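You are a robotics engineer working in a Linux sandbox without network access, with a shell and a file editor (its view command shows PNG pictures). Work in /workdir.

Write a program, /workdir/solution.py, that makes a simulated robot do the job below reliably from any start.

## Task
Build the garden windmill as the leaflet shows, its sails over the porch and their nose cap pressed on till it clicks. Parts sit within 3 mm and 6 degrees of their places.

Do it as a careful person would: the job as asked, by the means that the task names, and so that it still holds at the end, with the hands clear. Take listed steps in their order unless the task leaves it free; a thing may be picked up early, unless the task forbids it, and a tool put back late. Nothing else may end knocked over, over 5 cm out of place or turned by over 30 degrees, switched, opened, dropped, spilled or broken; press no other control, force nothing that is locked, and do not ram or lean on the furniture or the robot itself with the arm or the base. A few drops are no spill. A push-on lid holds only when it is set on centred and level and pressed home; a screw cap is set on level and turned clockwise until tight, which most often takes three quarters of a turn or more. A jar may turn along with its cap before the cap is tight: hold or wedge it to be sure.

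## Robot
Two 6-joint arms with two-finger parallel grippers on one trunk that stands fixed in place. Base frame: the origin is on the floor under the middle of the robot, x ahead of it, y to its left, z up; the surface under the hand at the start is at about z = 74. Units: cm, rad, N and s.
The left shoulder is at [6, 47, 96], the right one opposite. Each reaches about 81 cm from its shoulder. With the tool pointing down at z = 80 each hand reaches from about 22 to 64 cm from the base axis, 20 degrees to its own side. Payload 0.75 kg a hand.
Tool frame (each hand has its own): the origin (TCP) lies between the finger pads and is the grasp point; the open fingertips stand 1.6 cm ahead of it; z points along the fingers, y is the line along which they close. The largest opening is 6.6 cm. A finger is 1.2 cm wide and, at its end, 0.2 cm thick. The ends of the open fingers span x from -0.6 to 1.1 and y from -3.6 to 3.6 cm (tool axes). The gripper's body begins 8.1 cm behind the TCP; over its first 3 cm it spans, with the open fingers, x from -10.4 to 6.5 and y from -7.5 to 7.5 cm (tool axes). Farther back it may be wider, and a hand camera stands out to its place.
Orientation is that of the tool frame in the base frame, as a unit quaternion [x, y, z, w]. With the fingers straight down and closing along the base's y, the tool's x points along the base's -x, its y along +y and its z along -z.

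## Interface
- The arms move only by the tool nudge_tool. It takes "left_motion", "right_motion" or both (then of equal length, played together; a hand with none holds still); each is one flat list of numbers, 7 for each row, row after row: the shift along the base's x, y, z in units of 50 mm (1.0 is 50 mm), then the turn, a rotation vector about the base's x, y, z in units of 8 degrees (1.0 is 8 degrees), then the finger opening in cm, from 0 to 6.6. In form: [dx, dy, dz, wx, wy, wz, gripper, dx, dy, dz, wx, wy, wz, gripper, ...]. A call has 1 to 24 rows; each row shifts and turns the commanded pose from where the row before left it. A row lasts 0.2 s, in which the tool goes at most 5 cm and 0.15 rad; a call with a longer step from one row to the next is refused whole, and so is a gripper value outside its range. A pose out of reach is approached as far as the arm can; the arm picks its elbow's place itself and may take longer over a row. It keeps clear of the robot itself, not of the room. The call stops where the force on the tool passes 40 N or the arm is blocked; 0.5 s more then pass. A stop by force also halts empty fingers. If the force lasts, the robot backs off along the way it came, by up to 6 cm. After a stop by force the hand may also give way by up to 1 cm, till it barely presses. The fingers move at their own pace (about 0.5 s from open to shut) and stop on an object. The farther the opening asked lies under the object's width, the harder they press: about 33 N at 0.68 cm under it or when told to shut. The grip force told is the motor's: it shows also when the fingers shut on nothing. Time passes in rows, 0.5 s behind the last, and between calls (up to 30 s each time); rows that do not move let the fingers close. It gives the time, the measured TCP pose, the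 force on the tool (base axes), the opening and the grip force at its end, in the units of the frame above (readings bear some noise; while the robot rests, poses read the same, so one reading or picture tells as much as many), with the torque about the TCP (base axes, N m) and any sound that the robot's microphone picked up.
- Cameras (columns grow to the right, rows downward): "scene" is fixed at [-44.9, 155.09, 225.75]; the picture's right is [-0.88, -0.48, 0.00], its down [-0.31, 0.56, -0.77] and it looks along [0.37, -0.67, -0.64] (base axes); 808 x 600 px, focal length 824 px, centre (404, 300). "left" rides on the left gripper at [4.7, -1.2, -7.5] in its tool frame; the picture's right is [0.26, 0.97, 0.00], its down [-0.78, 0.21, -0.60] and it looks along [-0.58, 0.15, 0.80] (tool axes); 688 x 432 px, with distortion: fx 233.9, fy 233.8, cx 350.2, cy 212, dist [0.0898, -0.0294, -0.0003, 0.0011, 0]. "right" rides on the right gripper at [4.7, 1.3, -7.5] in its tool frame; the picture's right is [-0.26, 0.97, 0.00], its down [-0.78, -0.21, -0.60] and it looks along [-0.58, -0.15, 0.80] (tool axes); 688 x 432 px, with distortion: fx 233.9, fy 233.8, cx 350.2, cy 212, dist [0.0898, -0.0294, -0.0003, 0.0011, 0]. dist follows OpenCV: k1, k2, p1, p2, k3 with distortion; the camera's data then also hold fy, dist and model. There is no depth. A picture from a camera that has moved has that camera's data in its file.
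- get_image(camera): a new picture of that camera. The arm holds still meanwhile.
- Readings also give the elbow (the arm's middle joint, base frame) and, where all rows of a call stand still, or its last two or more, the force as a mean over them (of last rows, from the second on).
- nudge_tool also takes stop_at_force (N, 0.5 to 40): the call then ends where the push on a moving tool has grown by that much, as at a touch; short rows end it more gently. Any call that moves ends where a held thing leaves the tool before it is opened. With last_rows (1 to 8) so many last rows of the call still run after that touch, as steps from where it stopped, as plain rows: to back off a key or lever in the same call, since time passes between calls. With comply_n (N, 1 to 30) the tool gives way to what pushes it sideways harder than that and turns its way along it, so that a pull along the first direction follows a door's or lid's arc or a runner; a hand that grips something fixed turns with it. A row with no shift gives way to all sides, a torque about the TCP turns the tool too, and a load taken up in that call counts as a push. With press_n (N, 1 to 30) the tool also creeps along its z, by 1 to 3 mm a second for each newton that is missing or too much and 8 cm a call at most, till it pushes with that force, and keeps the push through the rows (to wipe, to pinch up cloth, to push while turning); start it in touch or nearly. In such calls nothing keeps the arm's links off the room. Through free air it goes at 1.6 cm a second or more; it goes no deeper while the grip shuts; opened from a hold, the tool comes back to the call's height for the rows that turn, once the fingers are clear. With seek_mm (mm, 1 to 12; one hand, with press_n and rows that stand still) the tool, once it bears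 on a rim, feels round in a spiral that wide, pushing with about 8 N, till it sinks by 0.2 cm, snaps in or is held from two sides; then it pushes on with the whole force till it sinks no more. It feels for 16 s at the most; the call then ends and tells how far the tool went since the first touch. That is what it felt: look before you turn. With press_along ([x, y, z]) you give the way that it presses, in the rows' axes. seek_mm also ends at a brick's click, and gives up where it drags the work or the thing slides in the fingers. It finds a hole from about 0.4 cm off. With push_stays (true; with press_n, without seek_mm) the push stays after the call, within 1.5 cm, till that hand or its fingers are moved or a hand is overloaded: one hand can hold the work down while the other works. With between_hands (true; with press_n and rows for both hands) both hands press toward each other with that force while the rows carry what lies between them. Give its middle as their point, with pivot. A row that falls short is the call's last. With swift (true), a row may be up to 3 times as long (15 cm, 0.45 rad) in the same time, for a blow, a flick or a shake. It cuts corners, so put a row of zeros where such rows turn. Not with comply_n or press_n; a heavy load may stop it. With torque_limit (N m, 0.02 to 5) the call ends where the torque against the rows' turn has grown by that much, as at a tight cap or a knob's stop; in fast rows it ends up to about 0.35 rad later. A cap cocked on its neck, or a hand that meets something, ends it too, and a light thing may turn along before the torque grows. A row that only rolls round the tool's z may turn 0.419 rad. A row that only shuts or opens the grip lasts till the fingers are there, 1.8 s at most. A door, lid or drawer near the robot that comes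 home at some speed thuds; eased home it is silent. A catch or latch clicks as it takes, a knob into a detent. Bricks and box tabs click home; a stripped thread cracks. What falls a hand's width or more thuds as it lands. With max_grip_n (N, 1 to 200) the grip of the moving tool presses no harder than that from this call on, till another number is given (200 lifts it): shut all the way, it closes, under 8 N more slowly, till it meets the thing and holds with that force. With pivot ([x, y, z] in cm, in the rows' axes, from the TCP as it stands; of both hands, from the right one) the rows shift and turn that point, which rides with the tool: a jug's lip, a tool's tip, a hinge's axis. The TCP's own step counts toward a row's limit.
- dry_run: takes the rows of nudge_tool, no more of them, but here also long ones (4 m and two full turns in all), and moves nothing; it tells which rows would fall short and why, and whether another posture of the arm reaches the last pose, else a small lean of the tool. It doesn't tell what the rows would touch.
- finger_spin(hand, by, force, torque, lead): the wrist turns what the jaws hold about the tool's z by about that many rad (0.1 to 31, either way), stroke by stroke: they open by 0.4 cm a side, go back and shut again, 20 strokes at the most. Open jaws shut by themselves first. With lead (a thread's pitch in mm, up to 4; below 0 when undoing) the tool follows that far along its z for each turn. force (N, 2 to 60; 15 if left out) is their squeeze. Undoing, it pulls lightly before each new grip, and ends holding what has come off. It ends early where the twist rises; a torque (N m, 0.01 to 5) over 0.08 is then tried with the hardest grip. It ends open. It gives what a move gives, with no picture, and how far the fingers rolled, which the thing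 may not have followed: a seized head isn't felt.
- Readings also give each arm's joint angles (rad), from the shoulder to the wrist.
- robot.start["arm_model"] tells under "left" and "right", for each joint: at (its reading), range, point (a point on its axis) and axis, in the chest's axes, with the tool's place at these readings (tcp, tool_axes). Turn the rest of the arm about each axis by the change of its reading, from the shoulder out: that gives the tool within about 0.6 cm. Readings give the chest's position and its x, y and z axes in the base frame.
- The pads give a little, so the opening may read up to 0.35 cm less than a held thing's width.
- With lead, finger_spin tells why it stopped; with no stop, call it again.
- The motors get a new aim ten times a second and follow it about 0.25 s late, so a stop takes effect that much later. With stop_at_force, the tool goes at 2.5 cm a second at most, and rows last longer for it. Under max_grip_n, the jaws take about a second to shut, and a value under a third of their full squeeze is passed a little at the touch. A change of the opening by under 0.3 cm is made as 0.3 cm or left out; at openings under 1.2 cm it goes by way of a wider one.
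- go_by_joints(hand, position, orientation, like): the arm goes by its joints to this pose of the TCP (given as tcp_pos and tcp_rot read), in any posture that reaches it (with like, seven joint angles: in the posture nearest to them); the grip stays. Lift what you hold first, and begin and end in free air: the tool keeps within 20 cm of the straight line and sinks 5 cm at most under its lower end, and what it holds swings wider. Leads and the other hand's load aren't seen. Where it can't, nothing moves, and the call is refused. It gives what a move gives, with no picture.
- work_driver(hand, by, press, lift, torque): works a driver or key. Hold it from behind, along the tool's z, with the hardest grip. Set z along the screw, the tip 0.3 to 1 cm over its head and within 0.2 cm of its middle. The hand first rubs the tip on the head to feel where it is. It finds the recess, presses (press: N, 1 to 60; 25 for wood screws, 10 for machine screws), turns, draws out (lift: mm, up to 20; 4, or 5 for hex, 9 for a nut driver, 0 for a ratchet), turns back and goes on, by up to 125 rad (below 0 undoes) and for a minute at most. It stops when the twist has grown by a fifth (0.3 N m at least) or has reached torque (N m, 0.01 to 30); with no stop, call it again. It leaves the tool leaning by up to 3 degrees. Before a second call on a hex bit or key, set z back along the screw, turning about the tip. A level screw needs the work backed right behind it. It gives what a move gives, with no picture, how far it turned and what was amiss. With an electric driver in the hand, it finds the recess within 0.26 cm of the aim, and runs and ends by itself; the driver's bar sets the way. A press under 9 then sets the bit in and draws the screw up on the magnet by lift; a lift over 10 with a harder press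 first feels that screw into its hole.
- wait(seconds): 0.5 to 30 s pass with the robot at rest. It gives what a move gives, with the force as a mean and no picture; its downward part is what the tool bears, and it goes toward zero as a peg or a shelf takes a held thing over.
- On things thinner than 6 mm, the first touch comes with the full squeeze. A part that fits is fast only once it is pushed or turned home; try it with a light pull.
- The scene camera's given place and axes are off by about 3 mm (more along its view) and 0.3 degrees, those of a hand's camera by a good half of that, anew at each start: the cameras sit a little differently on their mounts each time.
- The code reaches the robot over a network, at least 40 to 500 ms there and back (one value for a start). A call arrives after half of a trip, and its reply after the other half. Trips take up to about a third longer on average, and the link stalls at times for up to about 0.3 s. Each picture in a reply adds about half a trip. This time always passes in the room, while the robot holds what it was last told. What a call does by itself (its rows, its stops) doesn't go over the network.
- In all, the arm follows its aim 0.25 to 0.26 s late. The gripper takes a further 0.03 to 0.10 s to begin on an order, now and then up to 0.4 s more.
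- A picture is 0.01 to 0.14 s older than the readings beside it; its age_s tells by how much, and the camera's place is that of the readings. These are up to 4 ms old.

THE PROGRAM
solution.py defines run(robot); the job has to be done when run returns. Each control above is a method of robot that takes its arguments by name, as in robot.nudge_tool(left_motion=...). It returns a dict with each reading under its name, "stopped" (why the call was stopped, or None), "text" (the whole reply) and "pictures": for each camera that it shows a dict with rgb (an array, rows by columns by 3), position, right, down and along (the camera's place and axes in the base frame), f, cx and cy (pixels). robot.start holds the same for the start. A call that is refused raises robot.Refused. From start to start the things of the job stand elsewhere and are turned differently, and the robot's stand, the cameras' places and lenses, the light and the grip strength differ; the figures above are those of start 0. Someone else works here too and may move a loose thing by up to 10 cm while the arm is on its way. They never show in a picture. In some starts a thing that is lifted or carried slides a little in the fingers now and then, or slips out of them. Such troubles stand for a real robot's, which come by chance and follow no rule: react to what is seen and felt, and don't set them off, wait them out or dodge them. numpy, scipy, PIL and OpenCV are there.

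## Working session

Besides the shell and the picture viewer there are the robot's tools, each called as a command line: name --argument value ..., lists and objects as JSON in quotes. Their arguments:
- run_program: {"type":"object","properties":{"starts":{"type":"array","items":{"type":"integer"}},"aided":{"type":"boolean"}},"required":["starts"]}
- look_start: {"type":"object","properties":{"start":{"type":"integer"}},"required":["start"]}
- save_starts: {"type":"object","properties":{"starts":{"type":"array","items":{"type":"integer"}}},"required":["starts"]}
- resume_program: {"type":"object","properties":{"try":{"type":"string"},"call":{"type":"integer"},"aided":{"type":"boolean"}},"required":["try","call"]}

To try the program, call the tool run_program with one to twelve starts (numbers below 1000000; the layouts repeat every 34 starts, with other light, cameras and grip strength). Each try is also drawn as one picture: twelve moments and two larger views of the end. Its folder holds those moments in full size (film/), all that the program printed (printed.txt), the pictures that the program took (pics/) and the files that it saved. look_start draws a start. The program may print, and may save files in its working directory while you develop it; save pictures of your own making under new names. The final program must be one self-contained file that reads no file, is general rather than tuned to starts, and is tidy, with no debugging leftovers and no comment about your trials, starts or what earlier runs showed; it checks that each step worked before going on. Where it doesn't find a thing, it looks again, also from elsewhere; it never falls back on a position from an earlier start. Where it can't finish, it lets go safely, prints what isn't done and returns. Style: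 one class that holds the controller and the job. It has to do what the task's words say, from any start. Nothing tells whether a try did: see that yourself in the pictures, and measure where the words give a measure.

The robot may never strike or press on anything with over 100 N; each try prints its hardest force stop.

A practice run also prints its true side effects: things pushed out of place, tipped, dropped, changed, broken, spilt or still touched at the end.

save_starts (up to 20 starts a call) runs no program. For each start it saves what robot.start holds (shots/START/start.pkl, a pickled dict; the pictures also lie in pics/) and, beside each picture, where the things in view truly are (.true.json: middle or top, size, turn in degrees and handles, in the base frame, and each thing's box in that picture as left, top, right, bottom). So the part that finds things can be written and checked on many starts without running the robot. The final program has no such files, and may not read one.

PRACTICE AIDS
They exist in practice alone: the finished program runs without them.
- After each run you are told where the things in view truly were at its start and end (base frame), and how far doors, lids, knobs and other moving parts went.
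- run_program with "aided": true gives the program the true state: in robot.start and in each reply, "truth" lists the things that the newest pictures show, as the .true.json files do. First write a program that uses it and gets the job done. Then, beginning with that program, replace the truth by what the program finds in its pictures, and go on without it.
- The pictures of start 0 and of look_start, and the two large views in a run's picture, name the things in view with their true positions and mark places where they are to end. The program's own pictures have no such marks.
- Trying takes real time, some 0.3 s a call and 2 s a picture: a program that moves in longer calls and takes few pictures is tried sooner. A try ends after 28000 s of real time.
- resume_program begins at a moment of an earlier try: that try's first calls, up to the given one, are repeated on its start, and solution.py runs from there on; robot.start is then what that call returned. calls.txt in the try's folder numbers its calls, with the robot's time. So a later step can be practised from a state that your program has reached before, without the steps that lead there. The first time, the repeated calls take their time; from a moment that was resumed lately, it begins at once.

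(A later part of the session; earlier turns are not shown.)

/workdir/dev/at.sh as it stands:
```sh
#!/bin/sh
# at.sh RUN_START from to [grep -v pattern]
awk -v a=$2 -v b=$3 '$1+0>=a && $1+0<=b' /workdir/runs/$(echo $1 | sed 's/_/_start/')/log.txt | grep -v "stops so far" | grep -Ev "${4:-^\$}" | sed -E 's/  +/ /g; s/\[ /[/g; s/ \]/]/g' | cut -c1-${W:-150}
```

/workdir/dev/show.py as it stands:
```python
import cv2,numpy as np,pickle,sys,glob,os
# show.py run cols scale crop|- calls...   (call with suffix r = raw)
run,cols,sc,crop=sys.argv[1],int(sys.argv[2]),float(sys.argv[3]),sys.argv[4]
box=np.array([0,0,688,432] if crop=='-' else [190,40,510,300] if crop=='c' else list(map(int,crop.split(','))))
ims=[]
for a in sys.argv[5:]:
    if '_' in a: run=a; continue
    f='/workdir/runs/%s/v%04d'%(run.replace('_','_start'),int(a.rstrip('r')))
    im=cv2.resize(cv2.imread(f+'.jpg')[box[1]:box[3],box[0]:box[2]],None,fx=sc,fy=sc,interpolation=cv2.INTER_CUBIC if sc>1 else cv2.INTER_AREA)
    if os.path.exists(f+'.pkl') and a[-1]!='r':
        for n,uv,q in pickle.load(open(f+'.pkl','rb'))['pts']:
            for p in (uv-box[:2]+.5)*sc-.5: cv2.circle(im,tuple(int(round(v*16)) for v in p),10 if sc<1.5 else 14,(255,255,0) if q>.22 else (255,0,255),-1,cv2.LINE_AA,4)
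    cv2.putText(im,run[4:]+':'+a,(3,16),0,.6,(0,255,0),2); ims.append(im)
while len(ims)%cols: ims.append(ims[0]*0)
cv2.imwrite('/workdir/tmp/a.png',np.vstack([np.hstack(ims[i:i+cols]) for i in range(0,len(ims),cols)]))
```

run_program --starts '[217,218,219,220,221,222,223,224,225,226,227,228]'

```text
start 217: the program ran to its end; ended at 2039 s after 1301 calls; force stops 1, the hardest at 62 N; side effects: none; picture: runs/057_start217/film.png
truly, at the start (base frame, cm): windmill foot middle [50.5, -4.9, 77.6], turned 153.0 degrees; porch middle [29.6, -26.4, 75.9], turned 71.0 degrees; stage deck middle [55.1, 16.8, 75.6], turned -1.0 degrees; white railing middle [29.8, 21.7, 76.6], turned -74.0 degrees; white railing middle [31.8, 15.0, 76.6], turned -74.0 degrees; white railing middle [33.1, 22.6, 76.6], turned -74.0 degrees; white railing middle [35.1, 15.9, 76.6], turned -74.0 degrees; white railing middle [36.4, 23.6, 76.6], turned -74.0 degrees; white railing middle [38.3, 16.9, 76.6], turned -74.0 degrees; white railing middle [39.6, 24.5, 76.6], turned -74.0 degrees; white railing middle [41.6, 17.8, 76.6], turned -74.0 degrees; large thatched storey middle [72.5, 36.4, 76.9], turned -167.0 degrees; medium thatched storey middle [56.6, 36.0, 76.8], turned -86.0 degrees; small thatched storey middle [38.6, 40.1, 76.7], turned 67.0 degrees; green cap floor middle [32.9, -8.5, 75.3], turned -166.0 degrees; windshaft middle [29.4, -39.3, 80.0], turned -97.0 degrees
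truly, at the end (base frame, cm): windmill foot middle [30.9, -0.3, 77.6], turned 23.0 degrees; stage deck middle [30.9, -0.3, 81.4], turned -66.0 degrees; white railing middle [28.1, -7.5, 82.2], turned 159.0 degrees; white railing middle [23.9, -3.3, 82.2], turned -67.0 degrees; white railing middle [23.7, 2.5, 82.2], turned 69.0 degrees; white railing middle [27.9, 6.8, 82.2], turned -156.0 degrees; white railing middle [33.7, 6.8, 82.2], turned -21.0 degrees; white railing middle [37.9, 2.8, 82.2], turned -66.0 degrees; white railing middle [38.1, -3.2, 82.2], turned 68.0 degrees; white railing middle [34.0, -7.3, 82.2], turned -156.0 degrees; large thatched storey middle [30.9, -0.3, 84.5], turned -157.0 degrees; medium thatched storey middle [31.0, -0.3, 88.8], turned -157.0 degrees; small thatched storey middle [31.0, -0.3, 92.9], turned 113.0 degrees; green cap floor middle [30.9, -0.3, 95.5], turned 22.0 degrees; cap roof middle [30.9, -0.3, 98.0], turned 22.0 degrees; cream sail pair middle [33.0, -5.2, 96.8], turned 21.0 degrees
The windmill is built and its nose cap has clicked.
The windmill is built and its nose cap has clicked.

start 218: the program ran to its end; ended at 1758 s after 1352 calls; force stops 0; side effects: none; picture: runs/057_start218/film.png
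truly, at the start (base frame, cm): windmill foot middle [52.0, -3.1, 77.6], turned -99.0 degrees; porch middle [51.0, 25.3, 75.9], turned -30.0 degrees; stage deck middle [64.7, 13.1, 75.6], turned -101.0 degrees; white railing middle [38.5, 20.9, 76.6], turned -106.0 degrees; white railing middle [36.6, 14.2, 76.6], turned -106.0 degrees; white railing middle [41.8, 20.0, 76.6], turned -106.0 degrees; white railing middle [39.8, 13.3, 76.6], turned -106.0 degrees; white railing middle [45.1, 19.0, 76.6], turned -106.0 degrees; white railing middle [43.1, 12.3, 76.6], turned -106.0 degrees; white railing middle [48.3, 18.0, 76.6], turned -106.0 degrees; white railing middle [46.4, 11.3, 76.6], turned -106.0 degrees; large thatched storey middle [74.9, 30.9, 76.9], turned -105.0 degrees; medium thatched storey middle [59.1, 32.9, 76.8], turned -72.0 degrees; small thatched storey middle [49.5, 42.2, 76.7], turned -96.0 degrees; green cap floor middle [34.7, -4.1, 75.3], turned -73.0 degrees; windshaft middle [34.8, -29.7, 80.0], turned -115.0 degrees
truly, at the end (base frame, cm): windmill foot middle [36.3, -3.4, 77.6], turned -3.0 degrees; stage deck middle [36.3, -3.4, 81.4], turned -92.0 degrees; white railing middle [36.1, -11.1, 82.2], turned -2.0 degrees; white railing middle [41.6, -9.0, 82.2], turned -138.0 degrees; white railing middle [44.0, -3.6, 82.2], turned -92.0 degrees; white railing middle [41.9, 1.8, 82.2], turned -46.0 degrees; white railing middle [36.5, 4.3, 82.2], turned -2.0 degrees; white railing middle [31.0, 2.2, 82.2], turned -137.0 degrees; white railing middle [28.6, -3.2, 82.2], turned -92.0 degrees; white railing middle [30.6, -8.7, 82.2], turned -47.0 degrees; large thatched storey middle [36.3, -3.4, 84.5], turned -92.0 degrees; medium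 thatched storey middle [36.4, -3.4, 88.8], turned -92.0 degrees; small thatched storey middle [36.4, -3.4, 92.9], turned -93.0 degrees; green cap floor middle [36.4, -3.4, 95.5], turned -4.0 degrees; cap roof middle [36.3, -3.4, 98.0], turned -4.0 degrees; cream sail pair middle [36.0, -8.6, 96.8], turned 176.0 degrees
The windmill is built and its nose cap has clicked.
The windmill is built and its nose cap has clicked.

start 219: the program ran to its end; ended at 1824 s after 1285 calls; force stops 0; side effects: none; picture: runs/057_start219/film.png
truly, at the start (base frame, cm): windmill foot middle [55.6, -3.9, 77.6], turned 12.0 degrees; porch middle [41.1, -10.2, 75.9], turned -160.0 degrees; stage deck middle [55.9, 19.5, 75.6], turned 173.0 degrees; white railing middle [34.0, 26.7, 76.6], turned -133.0 degrees; white railing middle [29.2, 21.6, 76.6], turned -133.0 degrees; white railing middle [36.5, 24.4, 76.6], turned -133.0 degrees; white railing middle [31.7, 19.3, 76.6], turned -133.0 degrees; white railing middle [39.0, 22.1, 76.6], turned -133.0 degrees; white railing middle [34.2, 17.0, 76.6], turned -133.0 degrees; white railing middle [41.5, 19.7, 76.6], turned -133.0 degrees; white railing middle [36.7, 14.6, 76.6], turned -133.0 degrees; large thatched storey middle [61.7, 38.3, 76.9], turned -172.0 degrees; medium thatched storey middle [47.3, 51.1, 76.8], turned 42.0 degrees; small thatched storey middle [31.8, 46.6, 76.7], turned 27.0 degrees; green cap floor middle [30.7, 0.9, 75.3], turned 24.0 degrees; windshaft middle [30.8, -38.6, 80.0], turned -87.0 degrees
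truly, at the end (base frame, cm): windmill foot middle [39.4, 1.9, 77.6], turned 0.0 degrees; stage deck middle [39.4, 1.9, 81.4], turned 91.0 degrees; white railing middle [34.1, -3.7, 82.2], turned -44.0 degrees; white railing middle [31.7, 1.7, 82.2], turned 91.0 degrees; white railing middle [33.9, 7.2, 82.2], turned -134.0 degrees; white railing middle [39.3, 9.5, 82.2], turned -179.0 degrees; white railing middle [47.1, 2.0, 82.2], turned 91.0 degrees; white railing middle [45.0, -3.4, 82.2], turned -133.0 degrees; white railing middle [39.6, -5.8, 82.2], turned 1.0 degrees; large thatched storey middle [39.4, 1.8, 84.5], turned 91.0 degrees; medium thatched storey middle [39.4, 1.9, 88.8], turned -179.0 degrees; small thatched storey middle [39.5, 1.8, 92.9], turned 91.0 degrees; green cap floor middle [39.5, 1.9, 95.5], turned 0.0 degrees; cap roof middle [39.5, 1.9, 98.0], turned 0.0 degrees; cream sail pair middle [39.5, -3.3, 96.8], turned -1.0 degrees; red sail pair middle [39.5, -4.6, 96.8], turned -83.0 degrees
The windmill is built and its nose cap has clicked.
The windmill is built and its nose cap has clicked.

start 220: the program ran to its end; ended at 1726 s after 1445 calls; force stops 0; side effects: none; picture: runs/057_start220/film.png
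truly, at the start (base frame, cm): windmill foot middle [49.8, -6.5, 77.6], turned 172.0 degrees; porch middle [31.7, 3.0, 75.9], turned -151.0 degrees; stage deck middle [63.1, 11.9, 75.6], turned -109.0 degrees; white railing middle [35.5, 17.4, 76.6], turned -104.0 degrees; white railing middle [33.8, 10.6, 76.6], turned -104.0 degrees; white railing middle [38.8, 16.6, 76.6], turned -104.0 degrees; white railing middle [37.1, 9.8, 76.6], turned -104.0 degrees; white railing middle [42.1, 15.8, 76.6], turned -104.0 degrees; white railing middle [40.4, 9.0, 76.6], turned -104.0 degrees; white railing middle [45.4, 15.0, 76.6], turned -104.0 degrees; white railing middle [43.7, 8.2, 76.6], turned -104.0 degrees; large thatched storey middle [74.3, 35.0, 76.9], turned -66.0 degrees; medium thatched storey middle [50.6, 35.9, 76.8], turned 3.0 degrees; small thatched storey middle [39.0, 30.4, 76.7], turned -100.0 degrees; green cap floor middle [34.1, -14.6, 75.3], turned -110.0 degrees; windshaft middle [31.8, -44.0, 80.0], turned -99.0 degrees
truly, at the end (base frame, cm): windmill foot middle [35.4, -6.6, 77.6], turned 1.0 degrees; stage deck middle [35.5, -6.6, 81.4], turned -179.0 degrees; white railing middle [35.7, -14.4, 82.2], turned -179.0 degrees; white railing middle [41.1, -12.0, 82.2], turned -133.0 degrees; white railing middle [43.1, -6.5, 82.2], turned -89.0 degrees; white railing middle [40.8, -1.1, 82.2], turned -44.0 degrees; white railing middle [35.3, 1.1, 82.2], turned 1.0 degrees; white railing middle [29.9, -1.3, 82.2], turned -133.0 degrees; white railing middle [27.8, -6.8, 82.2], turned -89.0 degrees; white railing middle [30.1, -12.2, 82.2], turned -44.0 degrees; large thatched storey middle [35.5, -6.6, 84.5], turned -89.0 degrees;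 medium thatched storey middle [35.5, -6.7, 88.8], turned 2.0 degrees; small thatched storey middle [35.5, -6.7, 92.9], turned 92.0 degrees; green cap floor middle [35.6, -6.6, 95.5], turned 2.0 degrees; cap roof middle [35.5, -6.7, 98.0], turned 1.0 degrees; cream sail pair middle [35.7, -11.9, 96.8], turned -179.0 degrees
The windmill is built and its nose cap has clicked.
The windmill is built and its nose cap has clicked.

start 221: the program ran to its end; ended at 1459 s after 1109 calls; force stops 0; side effects: none; picture: runs/057_start221/film.png
truly, at the start (base frame, cm): windmill foot middle [58.9, -8.4, 77.6], turned 58.0 degrees; porch middle [32.5, -22.8, 75.9], turned -154.0 degrees; stage deck middle [60.3, 15.4, 75.6], turned -93.0 degrees; white railing middle [32.8, 19.5, 76.6], turned -93.0 degrees; white railing middle [32.5, 12.5, 76.6], turned -93.0 degrees; white railing middle [36.2, 19.3, 76.6], turned -93.0 degrees; white railing middle [35.9, 12.3, 76.6], turned -93.0 degrees; white railing middle [39.6, 19.1, 76.6], turned -93.0 degrees; white railing middle [39.3, 12.2, 76.6], turned -93.0 degrees; white railing middle [43.0, 19.0, 76.6], turned -93.0 degrees; white railing middle [42.7, 12.0, 76.6], turned -93.0 degrees; large thatched storey middle [52.5, 42.4, 76.9], turned -91.0 degrees; medium thatched storey middle [47.4, 31.6, 76.8], turned -89.0 degrees; small thatched storey middle [33.6, 33.6, 76.7], turned -33.0 degrees; green cap floor middle [36.1, -10.9, 75.3], turned -2.0 degrees; windshaft middle [37.4, -47.6, 80.0], turned -106.0 degrees
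truly, at the end (base frame, cm): windmill foot middle [39.2, -0.7, 77.6], turned 0.0 degrees; stage deck middle [39.2, -0.7, 81.4], turned 179.0 degrees; white railing middle [33.6, -6.1, 82.2], turned 134.0 degrees; white railing middle [31.5, -0.5, 82.2], turned -91.0 degrees; white railing middle [33.9, 4.8, 82.2], turned 44.0 degrees; white railing middle [39.3, 6.9, 82.2], turned 179.0 degrees; white railing middle [44.8, 4.6, 82.2], turned 134.0 degrees; white railing middle [46.8, -0.9, 82.2], turned -91.0 degrees; white railing middle [44.5, -6.3, 82.2], turned 44.0 degrees; white railing middle [39.0, -8.4, 82.2], turned -1.0 degrees; large thatched storey middle [39.2, -0.8, 84.5], turned -91.0 degrees; medium thatched storey middle [39.2, -0.8, 88.8], turned 89.0 degrees; small thatched storey middle [39.2, -0.8, 92.9], turned 90.0 degrees; green cap floor middle [39.2, -0.7, 95.5], turned 0.0 degrees; cap roof middle [39.2, -0.7, 98.0], turned 0.0 degrees; cream sail pair middle [39.1, -5.9, 96.8], turned 180.0 degrees
The windmill is built and its nose cap has clicked.
The windmill is built and its nose cap has clicked.

start 222: the program ran to its end; ended at 1871 s after 1451 calls; force stops 0; side effects: none; picture: runs/057_start222/film.png
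truly, at the start (base frame, cm): windmill foot middle [50.2, -5.1, 77.6], turned -75.0 degrees; porch middle [36.6, -15.6, 75.9], turned -87.0 degrees; stage deck middle [55.2, 14.8, 75.6], turned -80.0 degrees; white railing middle [27.4, 15.4, 76.6], turned -93.0 degrees; white railing middle [27.0, 8.4, 76.6], turned -93.0 degrees; white railing middle [30.8, 15.2, 76.6], turned -93.0 degrees; white railing middle [30.4, 8.2, 76.6], turned -93.0 degrees; white railing middle [34.2, 15.0, 76.6], turned -93.0 degrees; white railing middle [33.8, 8.0, 76.6], turned -93.0 degrees; white railing middle [37.6, 14.8, 76.6], turned -93.0 degrees; white railing middle [37.2, 7.8, 76.6], turned -93.0 degrees; large thatched storey middle [59.6, 35.3, 76.9], turned 153.0 degrees; medium thatched storey middle [36.6, 31.6, 76.8], turned 106.0 degrees; small thatched storey middle [26.8, 28.0, 76.7], turned 95.0 degrees; green cap floor middle [36.4, -27.1, 75.3], turned 167.0 degrees; windshaft middle [52.9, -49.4, 80.0], turned -96.0 degrees
truly, at the end (base frame, cm): windmill foot middle [42.6, -3.8, 77.6], turned 20.0 degrees; stage deck middle [42.6, -3.7, 81.4], turned -160.0 degrees; white railing middle [45.3, -11.0, 82.2], turned -160.0 degrees; white railing middle [49.7, -6.9, 82.2], turned -115.0 degrees; white railing middle [49.9, -1.1, 82.2], turned 110.0 degrees; white railing middle [45.9, 3.2, 82.2], turned 155.0 degrees; white railing middle [40.0, 3.5, 82.2], turned -160.0 degrees; white railing middle [35.7, -0.5, 82.2], turned -115.0 degrees; white railing middle [35.4, -6.4, 82.2], turned 110.0 degrees; white railing middle [39.3, -10.7, 82.2], turned -25.0 degrees; large thatched storey middle [42.6, -3.7, 84.5], turned 21.0 degrees; medium thatched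 storey middle [42.7, -3.8, 88.8], turned -159.0 degrees; small thatched storey middle [42.7, -3.8, 92.9], turned -159.0 degrees; green cap floor middle [42.7, -3.7, 95.5], turned 19.0 degrees; cap roof middle [42.7, -3.7, 98.0], turned 19.0 degrees; cream sail pair middle [44.5, -8.6, 96.8], turned -161.0 degrees
The windmill is built and its nose cap has clicked.
The windmill is built and its nose cap has clicked.

start 223: the program ran to its end; ended at 1832 s after 1229 calls; force stops 0; side effects: none; picture: runs/057_start223/film.png
truly, at the start (base frame, cm): windmill foot middle [43.0, 8.5, 77.6], turned 62.0 degrees; porch middle [37.6, 26.8, 75.9], turned 110.0 degrees; stage deck middle [49.5, 31.0, 75.6], turned -76.0 degrees; white railing middle [22.1, 29.8, 76.6], turned -78.0 degrees; white railing middle [23.6, 23.0, 76.6], turned -78.0 degrees; white railing middle [25.5, 30.5, 76.6], turned -78.0 degrees; white railing middle [26.9, 23.7, 76.6], turned -78.0 degrees; white railing middle [28.8, 31.2, 76.6], turned -78.0 degrees; white railing middle [30.2, 24.4, 76.6], turned -78.0 degrees; white railing middle [32.1, 32.0, 76.6], turned -78.0 degrees; white railing middle [33.6, 25.1, 76.6], turned -78.0 degrees; large thatched storey middle [52.5, 48.6, 76.9], turned 57.0 degrees; medium thatched storey middle [35.3, 50.7, 76.8], turned 164.0 degrees; small thatched storey middle [22.7, 48.8, 76.7], turned -30.0 degrees; green cap floor middle [57.0, -33.5, 75.3], turned 88.0 degrees; windshaft middle [40.2, -26.9, 80.0], turned -100.0 degrees
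truly, at the end (base frame, cm): windmill foot middle [33.7, 5.6, 77.6], turned 28.0 degrees; stage deck middle [33.7, 5.6, 81.4], turned 27.0 degrees; white railing middle [37.3, -1.2, 82.2], turned -153.0 degrees; white railing middle [41.0, 3.3, 82.2], turned 72.0 degrees; white railing middle [40.5, 9.1, 82.2], turned 117.0 degrees; white railing middle [36.0, 12.9, 82.2], turned -18.0 degrees; white railing middle [30.2, 12.3, 82.2], turned 27.0 degrees; white railing middle [26.3, 8.0, 82.2], turned -108.0 degrees; white railing middle [26.8, 2.1, 82.2], turned 118.0 degrees; white railing middle [31.3, -1.7, 82.2], turned 163.0 degrees; large thatched storey middle [33.7, 5.6, 84.5], turned 28.0 degrees; medium thatched storey middle [33.7, 5.7, 88.8], turned -152.0 degrees; small thatched storey middle [33.8, 5.6, 92.9], turned 28.0 degrees; green cap floor middle [33.7, 5.7, 95.5], turned 28.0 degrees; cap roof middle [33.7, 5.7, 98.0], turned 27.0 degrees; cream sail pair middle [36.2, 1.1, 96.8], turned -152.0 degrees
The windmill is built and its nose cap has clicked.
Not done, or not seen in place: deck, railing 5.

start 224: the program ran to its end; ended at 1407 s after 1142 calls; force stops 0; side effects: none; picture: runs/057_start224/film.png
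truly, at the start (base frame, cm): windmill foot middle [46.1, -1.0, 77.6], turned 22.0 degrees; porch middle [32.8, 6.1, 75.9], turned -133.0 degrees; stage deck middle [48.9, 20.2, 75.6], turned -100.0 degrees; white railing middle [21.7, 21.8, 76.6], turned -77.0 degrees; white railing middle [23.4, 15.0, 76.6], turned -77.0 degrees; white railing middle [25.0, 22.6, 76.6], turned -77.0 degrees; white railing middle [26.7, 15.8, 76.6], turned -77.0 degrees; white railing middle [28.3, 23.4, 76.6], turned -77.0 degrees; white railing middle [30.0, 16.5, 76.6], turned -77.0 degrees; white railing middle [31.6, 24.1, 76.6], turned -77.0 degrees; white railing middle [33.3, 17.3, 76.6], turned -77.0 degrees; large thatched storey middle [55.8, 38.8, 76.9], turned -27.0 degrees; medium thatched storey middle [39.6, 51.1, 76.8], turned 27.0 degrees; small thatched storey middle [40.6, 36.0, 76.7], turned 54.0 degrees; green cap floor middle [29.7, -12.5, 75.3], turned -65.0 degrees; windshaft middle [34.8, -36.9, 80.0], turned -73.0 degrees
truly, at the end (base frame, cm): windmill foot middle [30.3, -0.8, 77.6], turned 20.0 degrees; stage deck middle [30.3, -0.9, 81.4], turned -159.0 degrees; white railing middle [27.1, -7.9, 82.2], turned -24.0 degrees; white railing middle [23.1, -3.7, 82.2], turned -69.0 degrees; white railing middle [23.3, 2.3, 82.2], turned 66.0 degrees; white railing middle [27.5, 6.3, 82.2], turned -159.0 degrees; white railing middle [33.4, 6.1, 82.2], turned 156.0 degrees; white railing middle [37.4, 1.9, 82.2], turned -69.0 degrees; white railing middle [37.3, -3.9, 82.2], turned 66.0 degrees; white railing middle [33.1, -8.0, 82.2], turned 21.0 degrees; large thatched storey middle [30.3, -0.8, 84.5], turned -69.0 degrees; medium thatched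 storey middle [30.3, -0.8, 88.8], turned -159.0 degrees; small thatched storey middle [30.4, -0.8, 92.9], turned 111.0 degrees; green cap floor middle [30.4, -0.7, 95.5], turned 20.0 degrees; windshaft middle [31.2, -3.1, 96.8], turned 20.0 degrees; cap roof middle [30.3, -0.8, 98.0], turned 19.0 degrees
The windmill is built and its nose cap has clicked.
The windmill is built and its nose cap has clicked.

start 225: the program ran to its end; ended at 1724 s after 1288 calls; force stops 0; side effects: none; picture: runs/057_start225/film.png
truly, at the start (base frame, cm): windmill foot middle [55.3, -6.5, 77.6], turned -94.0 degrees; porch middle [44.6, 5.9, 75.9], turned 40.0 degrees; stage deck middle [59.7, 19.9, 75.6], turned -148.0 degrees; white railing middle [26.6, 13.4, 76.6], turned -92.0 degrees; white railing middle [26.3, 6.4, 76.6], turned -92.0 degrees; white railing middle [30.0, 13.3, 76.6], turned -92.0 degrees; white railing middle [29.7, 6.3, 76.6], turned -92.0 degrees; white railing middle [33.4, 13.1, 76.6], turned -92.0 degrees; white railing middle [33.1, 6.1, 76.6], turned -92.0 degrees; white railing middle [36.8, 13.0, 76.6], turned -92.0 degrees; white railing middle [36.5, 6.0, 76.6], turned -92.0 degrees; large thatched storey middle [55.8, 38.1, 76.9], turned -74.0 degrees; medium thatched storey middle [33.1, 26.3, 76.8], turned -83.0 degrees; small thatched storey middle [36.3, 43.0, 76.7], turned 66.0 degrees; green cap floor middle [30.5, -25.0, 75.3], turned 111.0 degrees; windshaft middle [38.2, -39.9, 80.0], turned -80.0 degrees
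truly, at the end (base frame, cm): windmill foot middle [34.1, -7.7, 77.6], turned 0.0 degrees; porch middle [34.1, -13.4, 77.3], turned 0.0 degrees; stage deck middle [34.1, -7.7, 81.4], turned -179.0 degrees; white railing middle [34.3, -15.4, 82.2], turned 1.0 degrees; white railing middle [39.7, -13.0, 82.2], turned -134.0 degrees; white railing middle [41.8, -7.5, 82.2], turned -89.0 degrees; white railing middle [39.4, -2.1, 82.2], turned -44.0 degrees; white railing middle [33.9, 0.0, 82.2], turned -179.0 degrees; white railing middle [28.5, -2.4, 82.2], turned 46.0 degrees; white railing middle [26.4, -7.9, 82.2], turned 91.0 degrees; white railing middle [28.7, -13.3, 82.2], turned 136.0 degrees; large thatched storey middle [34.1, -7.7, 84.5], turned -89.0 degrees; medium thatched storey middle [34.1, -7.7, 88.8], turned 90.0 degrees; small thatched storey middle [34.1, -7.7, 92.9], turned 180.0 degrees; green cap floor middle [34.1, -7.6, 95.5], turned -1.0 degrees; cap roof middle [34.1, -7.7, 98.0], turned -1.0 degrees
The windmill is built and its nose cap has clicked.
The windmill is built and its nose cap has clicked.

start 226: the program ran to its end; ended at 2138 s after 1236 calls; force stops 0; side effects: none; picture: runs/057_start226/film.png
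truly, at the start (base frame, cm): windmill foot middle [60.6, -8.5, 77.6], turned -81.0 degrees; porch middle [43.2, -16.1, 75.9], turned -154.0 degrees; stage deck middle [70.5, 13.2, 75.6], turned -104.0 degrees; white railing middle [39.1, 17.0, 76.6], turned -102.0 degrees; white railing middle [37.6, 10.2, 76.6], turned -102.0 degrees; white railing middle [42.4, 16.3, 76.6], turned -102.0 degrees; white railing middle [40.9, 9.4, 76.6], turned -102.0 degrees; white railing middle [45.7, 15.5, 76.6], turned -102.0 degrees; white railing middle [44.2, 8.7, 76.6], turned -102.0 degrees; white railing middle [49.0, 14.8, 76.6], turned -102.0 degrees; white railing middle [47.5, 8.0, 76.6], turned -102.0 degrees; large thatched storey middle [75.4, 28.5, 76.9], turned 154.0 degrees; medium thatched storey middle [61.0, 34.1, 76.8], turned -172.0 degrees; small thatched storey middle [45.8, 26.5, 76.7], turned 51.0 degrees; green cap floor middle [33.8, -17.2, 75.3], turned 168.0 degrees; windshaft middle [31.2, -46.4, 80.0], turned -107.0 degrees
truly, at the end (base frame, cm): windmill foot middle [35.9, -12.7, 77.6], turned 36.0 degrees; stage deck middle [35.8, -12.7, 81.4], turned -144.0 degrees; white railing middle [40.4, -18.9, 82.2], turned -144.0 degrees; white railing middle [43.4, -13.9, 82.2], turned -98.0 degrees; white railing middle [42.0, -8.1, 82.2], turned -54.0 degrees; white railing middle [37.0, -5.1, 82.2], turned -9.0 degrees; white railing middle [31.2, -6.5, 82.2], turned -144.0 degrees; white railing middle [28.2, -11.6, 82.2], turned -99.0 degrees; white railing middle [29.6, -17.3, 82.2], turned -54.0 degrees; large thatched storey middle [35.8, -12.7, 84.5], turned 127.0 degrees; medium thatched storey middle [35.8, -12.8, 88.8], turned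 -143.0 degrees; small thatched storey middle [35.8, -12.8, 92.9], turned -53.0 degrees; green cap floor middle [35.7, -12.7, 95.5], turned 37.0 degrees; cap roof middle [35.8, -12.7, 98.0], turned 37.0 degrees; cream sail pair middle [38.9, -16.9, 96.8], turned 37.0 degrees; red sail pair middle [39.7, -17.9, 96.8], turned 108.0 degrees
The windmill is built and its nose cap has clicked.
The windmill is built and its nose cap has clicked.

start 227: the program ran to its end; ended at 1579 s after 1226 calls; force stops 0; side effects: none; picture: runs/057_start227/film.png
truly, at the start (base frame, cm): windmill foot middle [41.7, -1.7, 77.6], turned 160.0 degrees; porch middle [21.8, -25.7, 75.9], turned 11.0 degrees; stage deck middle [47.5, 23.6, 75.6], turned -90.0 degrees; white railing middle [24.4, 21.8, 76.6], turned -79.0 degrees; white railing middle [25.7, 14.9, 76.6], turned -79.0 degrees; white railing middle [27.8, 22.4, 76.6], turned -79.0 degrees; white railing middle [29.1, 15.5, 76.6], turned -79.0 degrees; white railing middle [31.1, 23.0, 76.6], turned -79.0 degrees; white railing middle [32.4, 16.1, 76.6], turned -79.0 degrees; white railing middle [34.5, 23.7, 76.6], turned -79.0 degrees; white railing middle [35.8, 16.8, 76.6], turned -79.0 degrees; large thatched storey middle [49.6, 46.0, 76.9], turned 27.0 degrees; medium thatched storey middle [32.8, 48.8, 76.8], turned 14.0 degrees; small thatched storey middle [27.7, 34.3, 76.7], turned 7.0 degrees; green cap floor middle [29.8, -17.1, 75.3], turned -82.0 degrees; windshaft middle [30.5, -39.9, 80.0], turned -77.0 degrees
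truly, at the end (base frame, cm): windmill foot middle [33.0, -1.0, 77.6], turned 20.0 degrees; stage deck middle [33.0, -1.0, 81.4], turned 110.0 degrees; white railing middle [29.8, -7.9, 82.2], turned 155.0 degrees; white railing middle [25.8, -3.6, 82.2], turned -70.0 degrees; white railing middle [26.1, 2.3, 82.2], turned 65.0 degrees; white railing middle [30.5, 6.3, 82.2], turned -160.0 degrees; white railing middle [36.4, 6.0, 82.2], turned 155.0 degrees; white railing middle [40.3, 1.6, 82.2], turned -70.0 degrees; white railing middle [40.0, -4.3, 82.2], turned 65.0 degrees; white railing middle [35.6, -8.2, 82.2], turned 20.0 degrees; large thatched storey middle [33.1, -0.9, 84.5], turned -160.0 degrees; medium thatched storey middle [33.1, -0.9, 88.8], turned -160.0 degrees; small thatched storey middle [33.1, -0.9, 92.9], turned -160.0 degrees; green cap floor middle [33.1, -0.8, 95.5], turned 21.0 degrees; cap roof middle [33.1, -0.8, 98.0], turned 21.0 degrees; cream sail pair middle [34.9, -5.8, 96.8], turned 21.0 degrees
The windmill is built and its nose cap has clicked.
The windmill is built and its nose cap has clicked.

start 228: the program ran to its end; ended at 2166 s after 1284 calls; force stops 0; side effects: none; picture: runs/057_start228/film.png
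truly, at the start (base frame, cm): windmill foot middle [61.5, -12.1, 77.6], turned 106.0 degrees; porch middle [38.8, -15.4, 75.9], turned -87.0 degrees; stage deck middle [57.4, 6.7, 75.6], turned 13.0 degrees; white railing middle [28.1, 1.1, 76.6], turned -84.0 degrees; white railing middle [28.8, -5.9, 76.6], turned -84.0 degrees; white railing middle [31.4, 1.4, 76.6], turned -84.0 degrees; white railing middle [32.2, -5.5, 76.6], turned -84.0 degrees; white railing middle [34.8, 1.8, 76.6], turned -84.0 degrees; white railing middle [35.6, -5.2, 76.6], turned -84.0 degrees; white railing middle [38.2, 2.2, 76.6], turned -84.0 degrees; white railing middle [39.0, -4.8, 76.6], turned -84.0 degrees; large thatched storey middle [60.0, 28.4, 76.9], turned -71.0 degrees; medium thatched storey middle [38.3, 24.9, 76.8], turned -148.0 degrees; small thatched storey middle [36.3, 13.4, 76.7], turned 94.0 degrees; green cap floor middle [48.6, -16.9, 75.3], turned 27.0 degrees; windshaft middle [45.5, -59.5, 80.0], turned -97.0 degrees
truly, at the end (base frame, cm): windmill foot middle [36.0, -19.2, 77.6], turned 1.0 degrees; stage deck middle [36.0, -19.2, 81.4], turned 1.0 degrees; white railing middle [36.2, -26.9, 82.2], turned 1.0 degrees; white railing middle [41.6, -24.5, 82.2], turned -134.0 degrees; white railing middle [43.7, -19.0, 82.2], turned -89.0 degrees; white railing middle [41.4, -13.7, 82.2], turned 136.0 degrees; white railing middle [35.9, -11.5, 82.2], turned -179.0 degrees; white railing middle [30.5, -13.9, 82.2], turned 47.0 degrees; white railing middle [28.4, -19.3, 82.2], turned 91.0 degrees; white railing middle [30.7, -24.7, 82.2], turned -43.0 degrees; large thatched storey middle [36.1, -19.2, 84.5], turned -178.0 degrees; medium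 thatched storey middle [36.1, -19.3, 88.8], turned 92.0 degrees; small thatched storey middle [36.0, -19.3, 92.9], turned 91.0 degrees; green cap floor middle [36.0, -19.2, 95.5], turned 1.0 degrees; cap roof middle [35.9, -19.3, 98.0], turned 1.0 degrees; cream sail pair middle [36.1, -24.5, 96.8], turned 1.0 degrees
The windmill is built and its nose cap has clicked.
The windmill is built and its nose cap has clicked.
```

```bash
cd /workdir; for s in $(seq 217 228); do echo == $s; grep "TILT\|TROUBLE\|windmill is" runs/057_start$s/log.txt | cut -c1-175 | awk 'NR<=9'; awk '/TILT/{f=1} f' runs/057_start$s/log.txt | grep " plan \| left rail" | grep -v look | cut -c1-130; done
```

```text
== 217
1110 TROUBLE Trouble with the finial: the jaws did not get round the finial. ['advance', '<genexpr>', 'carry', 'take', 'reach_for']
1125 TROUBLE Trouble with the finial: the jaws did not get round the finial. ['advance', '<genexpr>', 'carry', 'take', 'reach_for']
1140 TROUBLE Trouble with the finial: the jaws did not get round the finial. ['advance', '<genexpr>', 'carry', 'take', 'reach_for']
1152 TROUBLE Trouble with the finial: the move was cut short (stopped (right hand): the force on the tool passed its limit at 62 N (the readings are from after the stop); the 
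1168 TROUBLE Trouble with the finial: the jaws did not get round the finial. ['advance', '<genexpr>', 'carry', 'take', 'reach_for']
1230 NOTE The windmill is built and its nose cap has clicked. []
1230 TILT railing 6 0.15 0.50 -0.87
1244 TILT railing 1 0.15 5.40 0.87
1301 NOTE The windmill is built and its nose cap has clicked. []
== 218
1229 NOTE The windmill is built and its nose cap has clicked. []
1229 TILT railing 7 0.15 0.50 -0.64
1243 TILT railing 2 0.15 5.40 -0.94
1352 NOTE The windmill is built and its nose cap has clicked. []
1294 plan railing 2 to deck skew 0.00 right 22.61 5.40 -0.94
1313 left railing 2 True [ 0.03  0.06 -0.    0.04 -0.   -0.  ]
1313 plan railing 7 to deck skew 0.00 left 20.51 0.50 -0.87
1331 left railing 7 True [-0.05  0.   -0.   -0.   -0.01 -0.01]
== 219
123 TROUBLE Trouble with the foot: the foot is not where it was. ['place_foot', 'slide_foot', 'reach_for']
457 TROUBLE Trouble with the railing 3: the railing 3 does not sit right. ['advance', '<genexpr>', 'carry', 'deliver', 'confirm']
1183 NOTE The windmill is built and its nose cap has clicked. []
1183 TILT railing 1 0.15 5.40 0.94
1196 TILT railing 5 0.15 0.50 0.77
1285 NOTE The windmill is built and its nose cap has clicked. []
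1235 plan railing 1 to deck skew 0.00 right 21.73 5.40 0.94
1256 left railing 1 True [ 0.04  0.05 -0.02  0.02 -0.01 -0.  ]
== 220
1396 NOTE The windmill is built and its nose cap has clicked. []
1396 TILT railing 1 -0.15 5.40 0.94
1409 TILT railing 3 0.15 0.50 -0.64
1445 NOTE The windmill is built and its nose cap has clicked. []
== 221
1072 NOTE The windmill is built and its nose cap has clicked. []
1072 TILT railing 7 -0.15 0.50 -0.64
1086 TILT railing 3 0.15 0.50 -0.77
1109 NOTE The windmill is built and its nose cap has clicked. []
== 222
1395 NOTE The windmill is built and its nose cap has clicked. []
1395 TILT railing 8 -0.15 5.40 0.94
1408 TILT railing 1 -0.15 5.40 0.87
1451 NOTE The windmill is built and its nose cap has clicked. []
== 223
600 TROUBLE Trouble with the small: the move was cut short (stopped in row 7 (left hand): the held thing left the tool; the commanded pose is now the measured one). ['advance'
643 TROUBLE Trouble with the floor: the floor is not where it was. ['advance', '<genexpr>', 'carry', 'take', 'reach_for']
1062 NOTE The windmill is built and its nose cap has clicked. []
1062 TILT railing 4 0.15 0.50 -0.87
1076 TILT railing 5 -0.15 0.50 0.77
1119 TROUBLE Trouble with the railing 5: no hand can take the railing 5 to its place. ['advance']
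1127 TROUBLE Trouble with the railing 5: no hand can take the railing 5 to its place. ['advance']
1136 TROUBLE Trouble with the railing 5: no hand can take the railing 5 to its place. ['advance']
1146 TROUBLE Trouble with the railing 5: no hand can take the railing 5 to its place. ['advance']
== 224
668 TROUBLE Trouble with the floor: the floor is not where it was. ['advance', '<genexpr>', 'carry', 'take', 'reach_for']
1049 NOTE The windmill is built and its nose cap has clicked. []
1049 TILT railing 6 0.15 0.50 0.77
1063 TILT railing 1 -0.15 5.40 0.94
1142 NOTE The windmill is built and its nose cap has clicked. []
1106 plan railing 6 to deck skew 0.00 left 20.14 0.50 0.77
1125 left railing 6 True [ 0.    0.07 -0.03  0.02 -0.   -0.  ]
== 225
966 TROUBLE Trouble with the red: the red is not where it was. ['advance', '<genexpr>', 'carry', 'take', 'reach_for']
1187 NOTE The windmill is built and its nose cap has clicked. []
1187 TILT railing 5 0.15 0.50 -0.87
1202 TILT railing 1 0.15 5.40 0.94
1288 NOTE The windmill is built and its nose cap has clicked. []
1242 plan railing 1 to deck skew 0.00 right 21.65 5.40 0.77
1261 left railing 1 True [0.03 0.01 0.03 0.02 0.   0.  ]
== 226
1193 NOTE The windmill is built and its nose cap has clicked. []
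1193 TILT railing 3 -0.15 0.50 -0.64
1207 TILT railing 6 0.15 0.50 -0.87
1236 NOTE The windmill is built and its nose cap has clicked. []
== 227
1115 NOTE The windmill is built and its nose cap has clicked. []
1115 TILT railing 5 0.15 0.50 0.77
1130 TILT railing 3 -0.15 0.50 -0.87
1226 NOTE The windmill is built and its nose cap has clicked. []
1177 plan railing 5 to deck skew 0.00 left 20.23 0.50 0.77
1195 left railing 5 True [-0.03 -0.01 -0.05 -0.    0.   -0.  ]
== 228
500 TROUBLE Trouble with the railing 4: the jaws did not get round the railing 4. ['advance', '<genexpr>', 'carry', 'take', 'reach_for']
1233 NOTE The windmill is built and its nose cap has clicked. []
1233 TILT railing 5 -0.15 5.40 -0.94
1246 TILT railing 4 -0.15 0.50 -0.77
1284 NOTE The windmill is built and its nose cap has clicked. []
```

```bash
cd /workdir && W=210 dev/at.sh 057_217 1098 1200 "hover\|lower"
```

```text
1101 ===== finial cpu 207
1101 plan finial to roof skew 0.00 right 0.19 1.40 0.34
1104 look right blo:1 fin:39
1108 look right blo:0 fin:35
1108 at grip [-0.16 0.33 -0.74 -0.01 -0.01 0.]
1110 look right blo:0 fin:29
1110 at grip [-0.27 0.35 -0.56 -0.01 -0.02 0.]
1110 TROUBLE Trouble with the finial: the jaws did not get round the finial. ['advance', '<genexpr>', 'carry', 'take', 'reach_for']
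1115 look right blo:0 fin:45
1117 look right blo:9 foo:34 dec:52 lar:18 med:20 red:52 rai8:53 rai1:46 por:38 rai6:15 rai7:18 rai2:24 rai3:24 fin:59
1117 review finial 2
1117 ===== finial cpu 208
1117 plan finial to roof skew 0.00 right 0.24 1.40 0.34
1119 look right blo:1 fin:43
1123 look right blo:0 fin:36
1123 at grip [-0.12 0.29 -0.65 -0.01 -0.01 0.01]
1125 look right blo:0 fin:33
1125 at grip [-0.19 0.3 -0.53 -0.01 -0.02 0.01]
1125 TROUBLE Trouble with the finial: the jaws did not get round the finial. ['advance', '<genexpr>', 'carry', 'take', 'reach_for']
1130 look right blo:1 fin:47
1132 look right foo:29 blo:2 dec:55 rai8:50 por:40 rai6:22 rai7:16 rai1:72 fin:62
1132 review finial 2
1132 ===== finial cpu 209
1132 plan finial to roof skew 0.00 right 0.50 1.40 -0.34
1134 look right blo:4 foo:42 fin:58
1138 look right blo:3 fin:46 foo:44
1138 at grip [-0.32 -0.24 -0.6 0.01 -0.01 0.]
1140 look right blo:3 fin:28 foo:50
1140 at grip [-0.41 -0.5 -0.47 0.02 -0.01 0.01]
1140 TROUBLE Trouble with the finial: the jaws did not get round the finial. ['advance', '<genexpr>', 'carry', 'take', 'reach_for']
1145 look right blo:19 foo:55 fin:46
1147 look right blo:1 foo:20 dec:58 rai1:57 por:37 rai8:66 rai2:64 fin:51
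1147 review finial 2
1147 ===== finial cpu 210
1147 plan finial to roof skew 0.00 right 0.51 1.40 0.50
1149 look right blo:4 fin:40
1152 NOTE stopped (right hand): the force on the tool passed its limit at 62 N (the readings are from after the stop); the commanded pose is now the measured one
1152 TROUBLE Trouble with the finial: the move was cut short (stopped (right hand): the force on the tool passed its limit at 62 N (the readings are from after the stop); the commanded pose is now the measured 
1157 look right blo:1 fin:43
1159 look right blo:2 fin:41
1159 review finial 2
1159 ===== finial cpu 210
1159 plan finial to roof skew 0.00 right 0.51 1.40 -0.50
1162 look right blo:12 rai7:13 dec:30 fin:40
1166 look right blo:8 fin:28
1166 at grip [-0.26 -0.25 -0.64 0.02 -0.01 0.01]
1168 look right blo:9 fin:2
1168 at grip [-0.31 -0.28 -0.58 0.02 -0. 0.01]
1168 TROUBLE Trouble with the finial: the jaws did not get round the finial. ['advance', '<genexpr>', 'carry', 'take', 'reach_for']
1173 look right blo:2 foo:21 por:51 fin:1
1175 look right blo:4 foo:36 dec:60 cre:36 lar:18 med:40 red:56 rai1:52 rai8:51 sma:36 por:34 rai2:17 rai7:13 fin:2
1175 review finial -2
1182 cand red [26.7 -29.4 74.] -133.65 0.14 0.25 1.00
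1182 cand red [26.7 -29.22 74.] -65.26 0.15 0.24 1.00
1182 cand red [26.71 -29.39 74.] -133.62 0.14 0.24 1.00
1182 cand red [26.79 -31.53 74.69] 92.85 0.35 0.55 0.00
1182 cand red [26.76 -31.49 74.69] 90.85 0.35 0.57 0.00
1182 cand red [26.7 -31.45 74.69] 89.43 0.36 0.54 0.00
1182 ===== finial cpu 212
1182 plan finial to roof skew 0.00 right 1.53 1.40 -0.87
1184 look right blo:1 fin:38
1188 look right fin:35
1188 at grip [-0. -0.03 -0.08 0. -0. -0.01]
1191 look right blo:1 fin:46
1191 held 1.25 [-0. 0. 0.03 0.02 0. -0.]
1194 look right cre:65 roo:63 red:70 nos:73 fin:53
1198 look right cre:55 roo:53 red:68 nos:74 fin:54
1198 hover [0. 0. 1.35] [0.03 -0. 1.31 -0.01 0. -0.] [0. 0.02 0.]
1199 lower [-0.01 -0.05 0.9 0. -0. -0.] [0. -0. 0.]
1200 lower [0.06 -0.01 0.58 0. -0. 0.] [0. -0. 0.]
```

```bash
cd /workdir && grep -o "^[0-9]*.*look.*blo:[0-9]*" runs/057_start217/log.txt | sed 's/ .*blo/ blo/' | tr '\n' ' ' | cut -c1-1800; grep "=====" runs/057_start217/log.txt | tr '\n' ' ' | sed 's/===== //g; s/cpu [0-9]*//g'; python dev/show.py 057_217 3 0.7 - 1104 1108 1117 1149 1157 1173
```

```text
29 blo:73 32 blo:69 36 blo:72 39 blo:63 65 blo:71 69 blo:71 72 blo:72 77 blo:69 175 blo:70 179 blo:73 182 blo:71 199 blo:68 242 blo:74 255 blo:73 269 blo:78 272 blo:75 275 blo:81 407 blo:74 718 blo:72 722 blo:73 725 blo:71 753 blo:64 757 blo:78 760 blo:62 829 blo:3 832 blo:1 835 blo:2 934 blo:0 941 blo:2 1000 blo:0 1004 blo:1 1007 blo:1 1104 blo:1 1108 blo:0 1110 blo:0 1115 blo:0 1117 blo:9 1119 blo:1 1123 blo:0 1125 blo:0 1130 blo:1 1132 blo:2 1134 blo:4 1138 blo:3 1140 blo:3 1145 blo:19 1147 blo:1 1149 blo:4 1157 blo:1 1159 blo:2 1162 blo:12 1166 blo:8 1168 blo:9 1173 blo:2 1175 blo:4 1184 blo:1 1191 blo:1 1296 blo:3 
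29 site  173 porch  199 deck  243 railing 8  281 railing 1  321 railing 1  365 railing 7  408 railing 2  441 railing 6  489 railing 3  532 railing 5  573 railing 4  612 large  643 medium  679 small  715 floor  749 shaft  825 roof  853 cream  931 red  995 nose  1101 finial  1117 finial  1132 finial  1147 finial  1159 finial  1182 finial  1230 end  1301 end  
```

View /workdir/tmp/a.png

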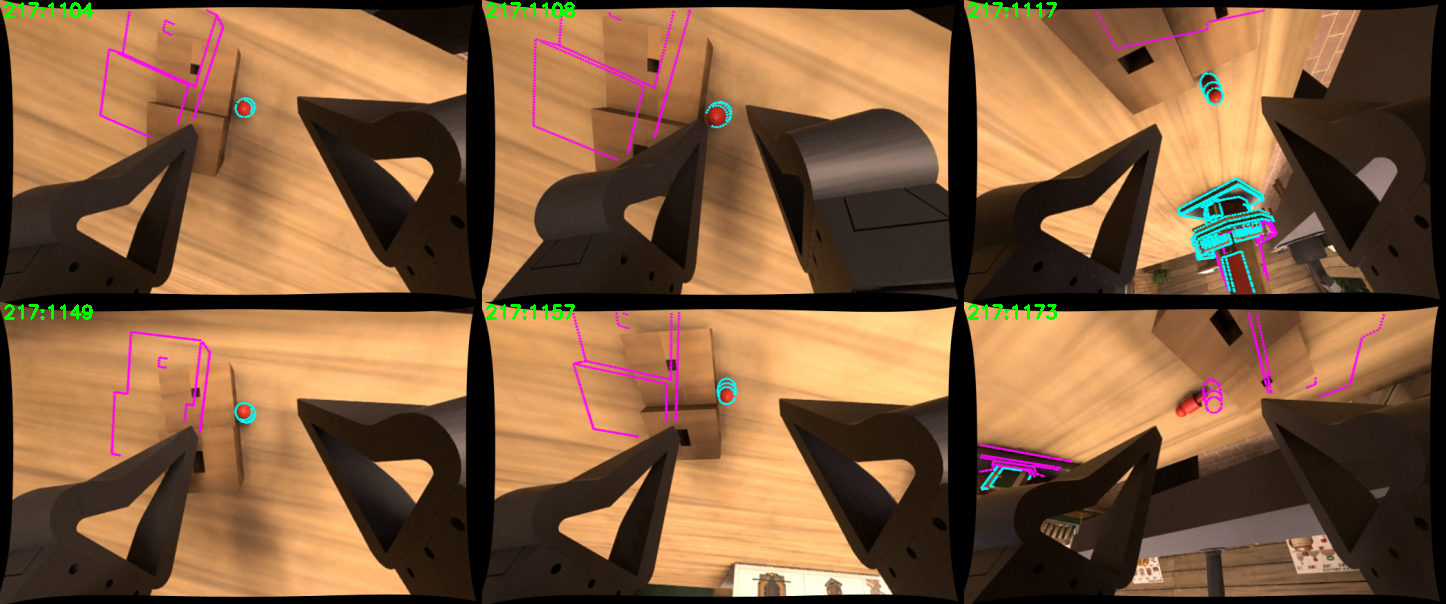

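```bash
cd /workdir && W=170 dev/at.sh 057_217 749 830 "hover\|lower" | head -40; python dev/show.py 057_217 3 0.7 - 753 757 760 829 832 934
```

```text
749 look left dec:50 foo:50 cre:73 flo:63 rac:69 sma:68 med:49 lar:63 rai6:46 rai5:50 rai4:43 rai2:51 rai7:57
749 left floor True [0.01 0.06 -0.03 -0. -0. -0.]
749 ===== shaft cpu 153
749 plan shaft to floor skew 0.00 right 0.09 0.80 0.64
753 look right cre:74 red:51 roo:50 nos:75 fin:56 blo:64 sha:35
757 look right blo:78 cre:75 sha:35 nos:74 fin:55
757 at grip [0.03 -0.01 -0.03 0. -0. 0.]
760 look right cre:77 blo:62 nos:74 fin:47 red:35 sha:8
760 held 0.73 [-0.01 0. -0.02 -0. -0. -0.]
763 look right flo:64 sma:70 rac:48 med:55 rai4:47 rai3:61 sha:21
765 look left rac:51 dec:34 foo:37 flo:48 sma:67 med:49 lar:58 cre:75 rai1:49 rai5:66 rai4:50 rai6:47 rai2:74 sha:29
766 look right flo:62 sma:73 rac:41 med:49 rai4:46 rai3:68 sha:26
770 look left rac:51 dec:33 foo:37 flo:55 sma:63 med:51 lar:59 cre:75 rai1:51 rai5:62 rai4:48 rai6:49 rai2:76 sha:20
771 look right sma:50 rac:46 med:48 flo:66 dec:50 rai4:44 rai6:67 rai3:69 sha:20
771 hover [0. 0. 1.05] [-0.09 -0.04 0.88 -0. 0. 0.] [0.04 0.02 0.09]
774 look left rac:50 dec:35 foo:36 flo:55 sma:65 med:53 lar:59 cre:75 rai1:48 rai5:51 rai4:50 rai6:45 rai2:77 sha:22
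775 look right sma:55 rac:46 med:59 flo:64 dec:46 rai4:43 rai3:70 sha:18
775 hover [0. 0. 1.05] [-0.01 -0. 0.89 -0.01 0. 0.] [0.05 -0. 0.15]
778 look left rac:50 dec:32 foo:41 flo:50 sma:65 med:52 lar:58 cre:75 rai1:48 rai5:64 rai4:48 rai6:47 rai2:77 sha:18
779 upset shaft 1 [0.27 -1.15 -0.14 -0.14 -0.04 0.01] 5.39
779 look right sma:56 rac:44 med:61 flo:63 dec:56 rai4:45 rai6:78 rai3:70 sha:44
779 hover [0. 0. 1.05] [0.09 0.02 0.21 -0.14 -0.01 -0.04] [0.04 0. 0.18]
782 look left rac:49 dec:33 foo:43 flo:56 sma:61 med:50 lar:57 cre:74 rai1:49 rai5:64 rai4:48 rai6:47 rai2:78 sha:16
783 look right sma:68 flo:63 med:52 rac:51 rai4:78 sha:38
783 hover [0. 0. 1.05] [-0.03 -0.06 0.91 -0.01 0.01 0.] [0.09 0.03 0.25]
784 lower [0.03 -0.04 0.57 -0.01 0. 0.] [0. -0. 0.]
785 lower [0.08 0.01 0.36 -0. 0. 0.] [0. -0. 0.]
786 lower [0.11 0.06 0.36 0. 0. 0.] [0. -0. 0.]
787 lower [0.13 0.11 0.36 0.01 0. 0.] [0. -0. 0.]
788 look left rac:46 dec:33 foo:39 flo:49 sma:55 med:46 lar:51 cre:75 rai8:59 rai1:49 rai5:65 rai4:47 rai6:44 rai2:78 sha:8
789 look right sma:69 med:60 flo:61 rac:53 rai4:73 sha:37
793 look left rac:52 dec:33 foo:36 flo:59 sma:56 med:53 lar:55 cre:75 rai8:63 rai1:46 rai5:50 rai4:50 rai6:50 rai2:81 sha:24
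794 look right sma:69 flo:62 med:68 rac:51 rai4:77 sha:33
794 hover [0. 0. 0.73] [0.08 -0.1 0.76 -0. 0.01 -0.02] [0.09 0.03 0.25]
796 look left rac:49 dec:31 foo:40 flo:60 sma:58 med:53 lar:55 cre:75 rai8:65 rai1:50 rai5:49 rai4:47 rai6:49 rai2:80 sha:24
797 look right sma:65 flo:63 med:74 rac:48 rai4:81 sha:33
797 hover [0. 0. 0.73] [0.07 -0.06 0.78 -0.01 -0. 0.] [0.09 0.03 0.25]
798 lower [0.01 -0.04 0.42 -0.01 0. 0.] [-0. -0. 0.]
799 lower [0.07 -0.02 0.33 -0. -0. 0.] [-0. -0. 0.]
800 lower [0.11 0.03 0.33 0. -0. 0.] [-0. -0. 0.]
```

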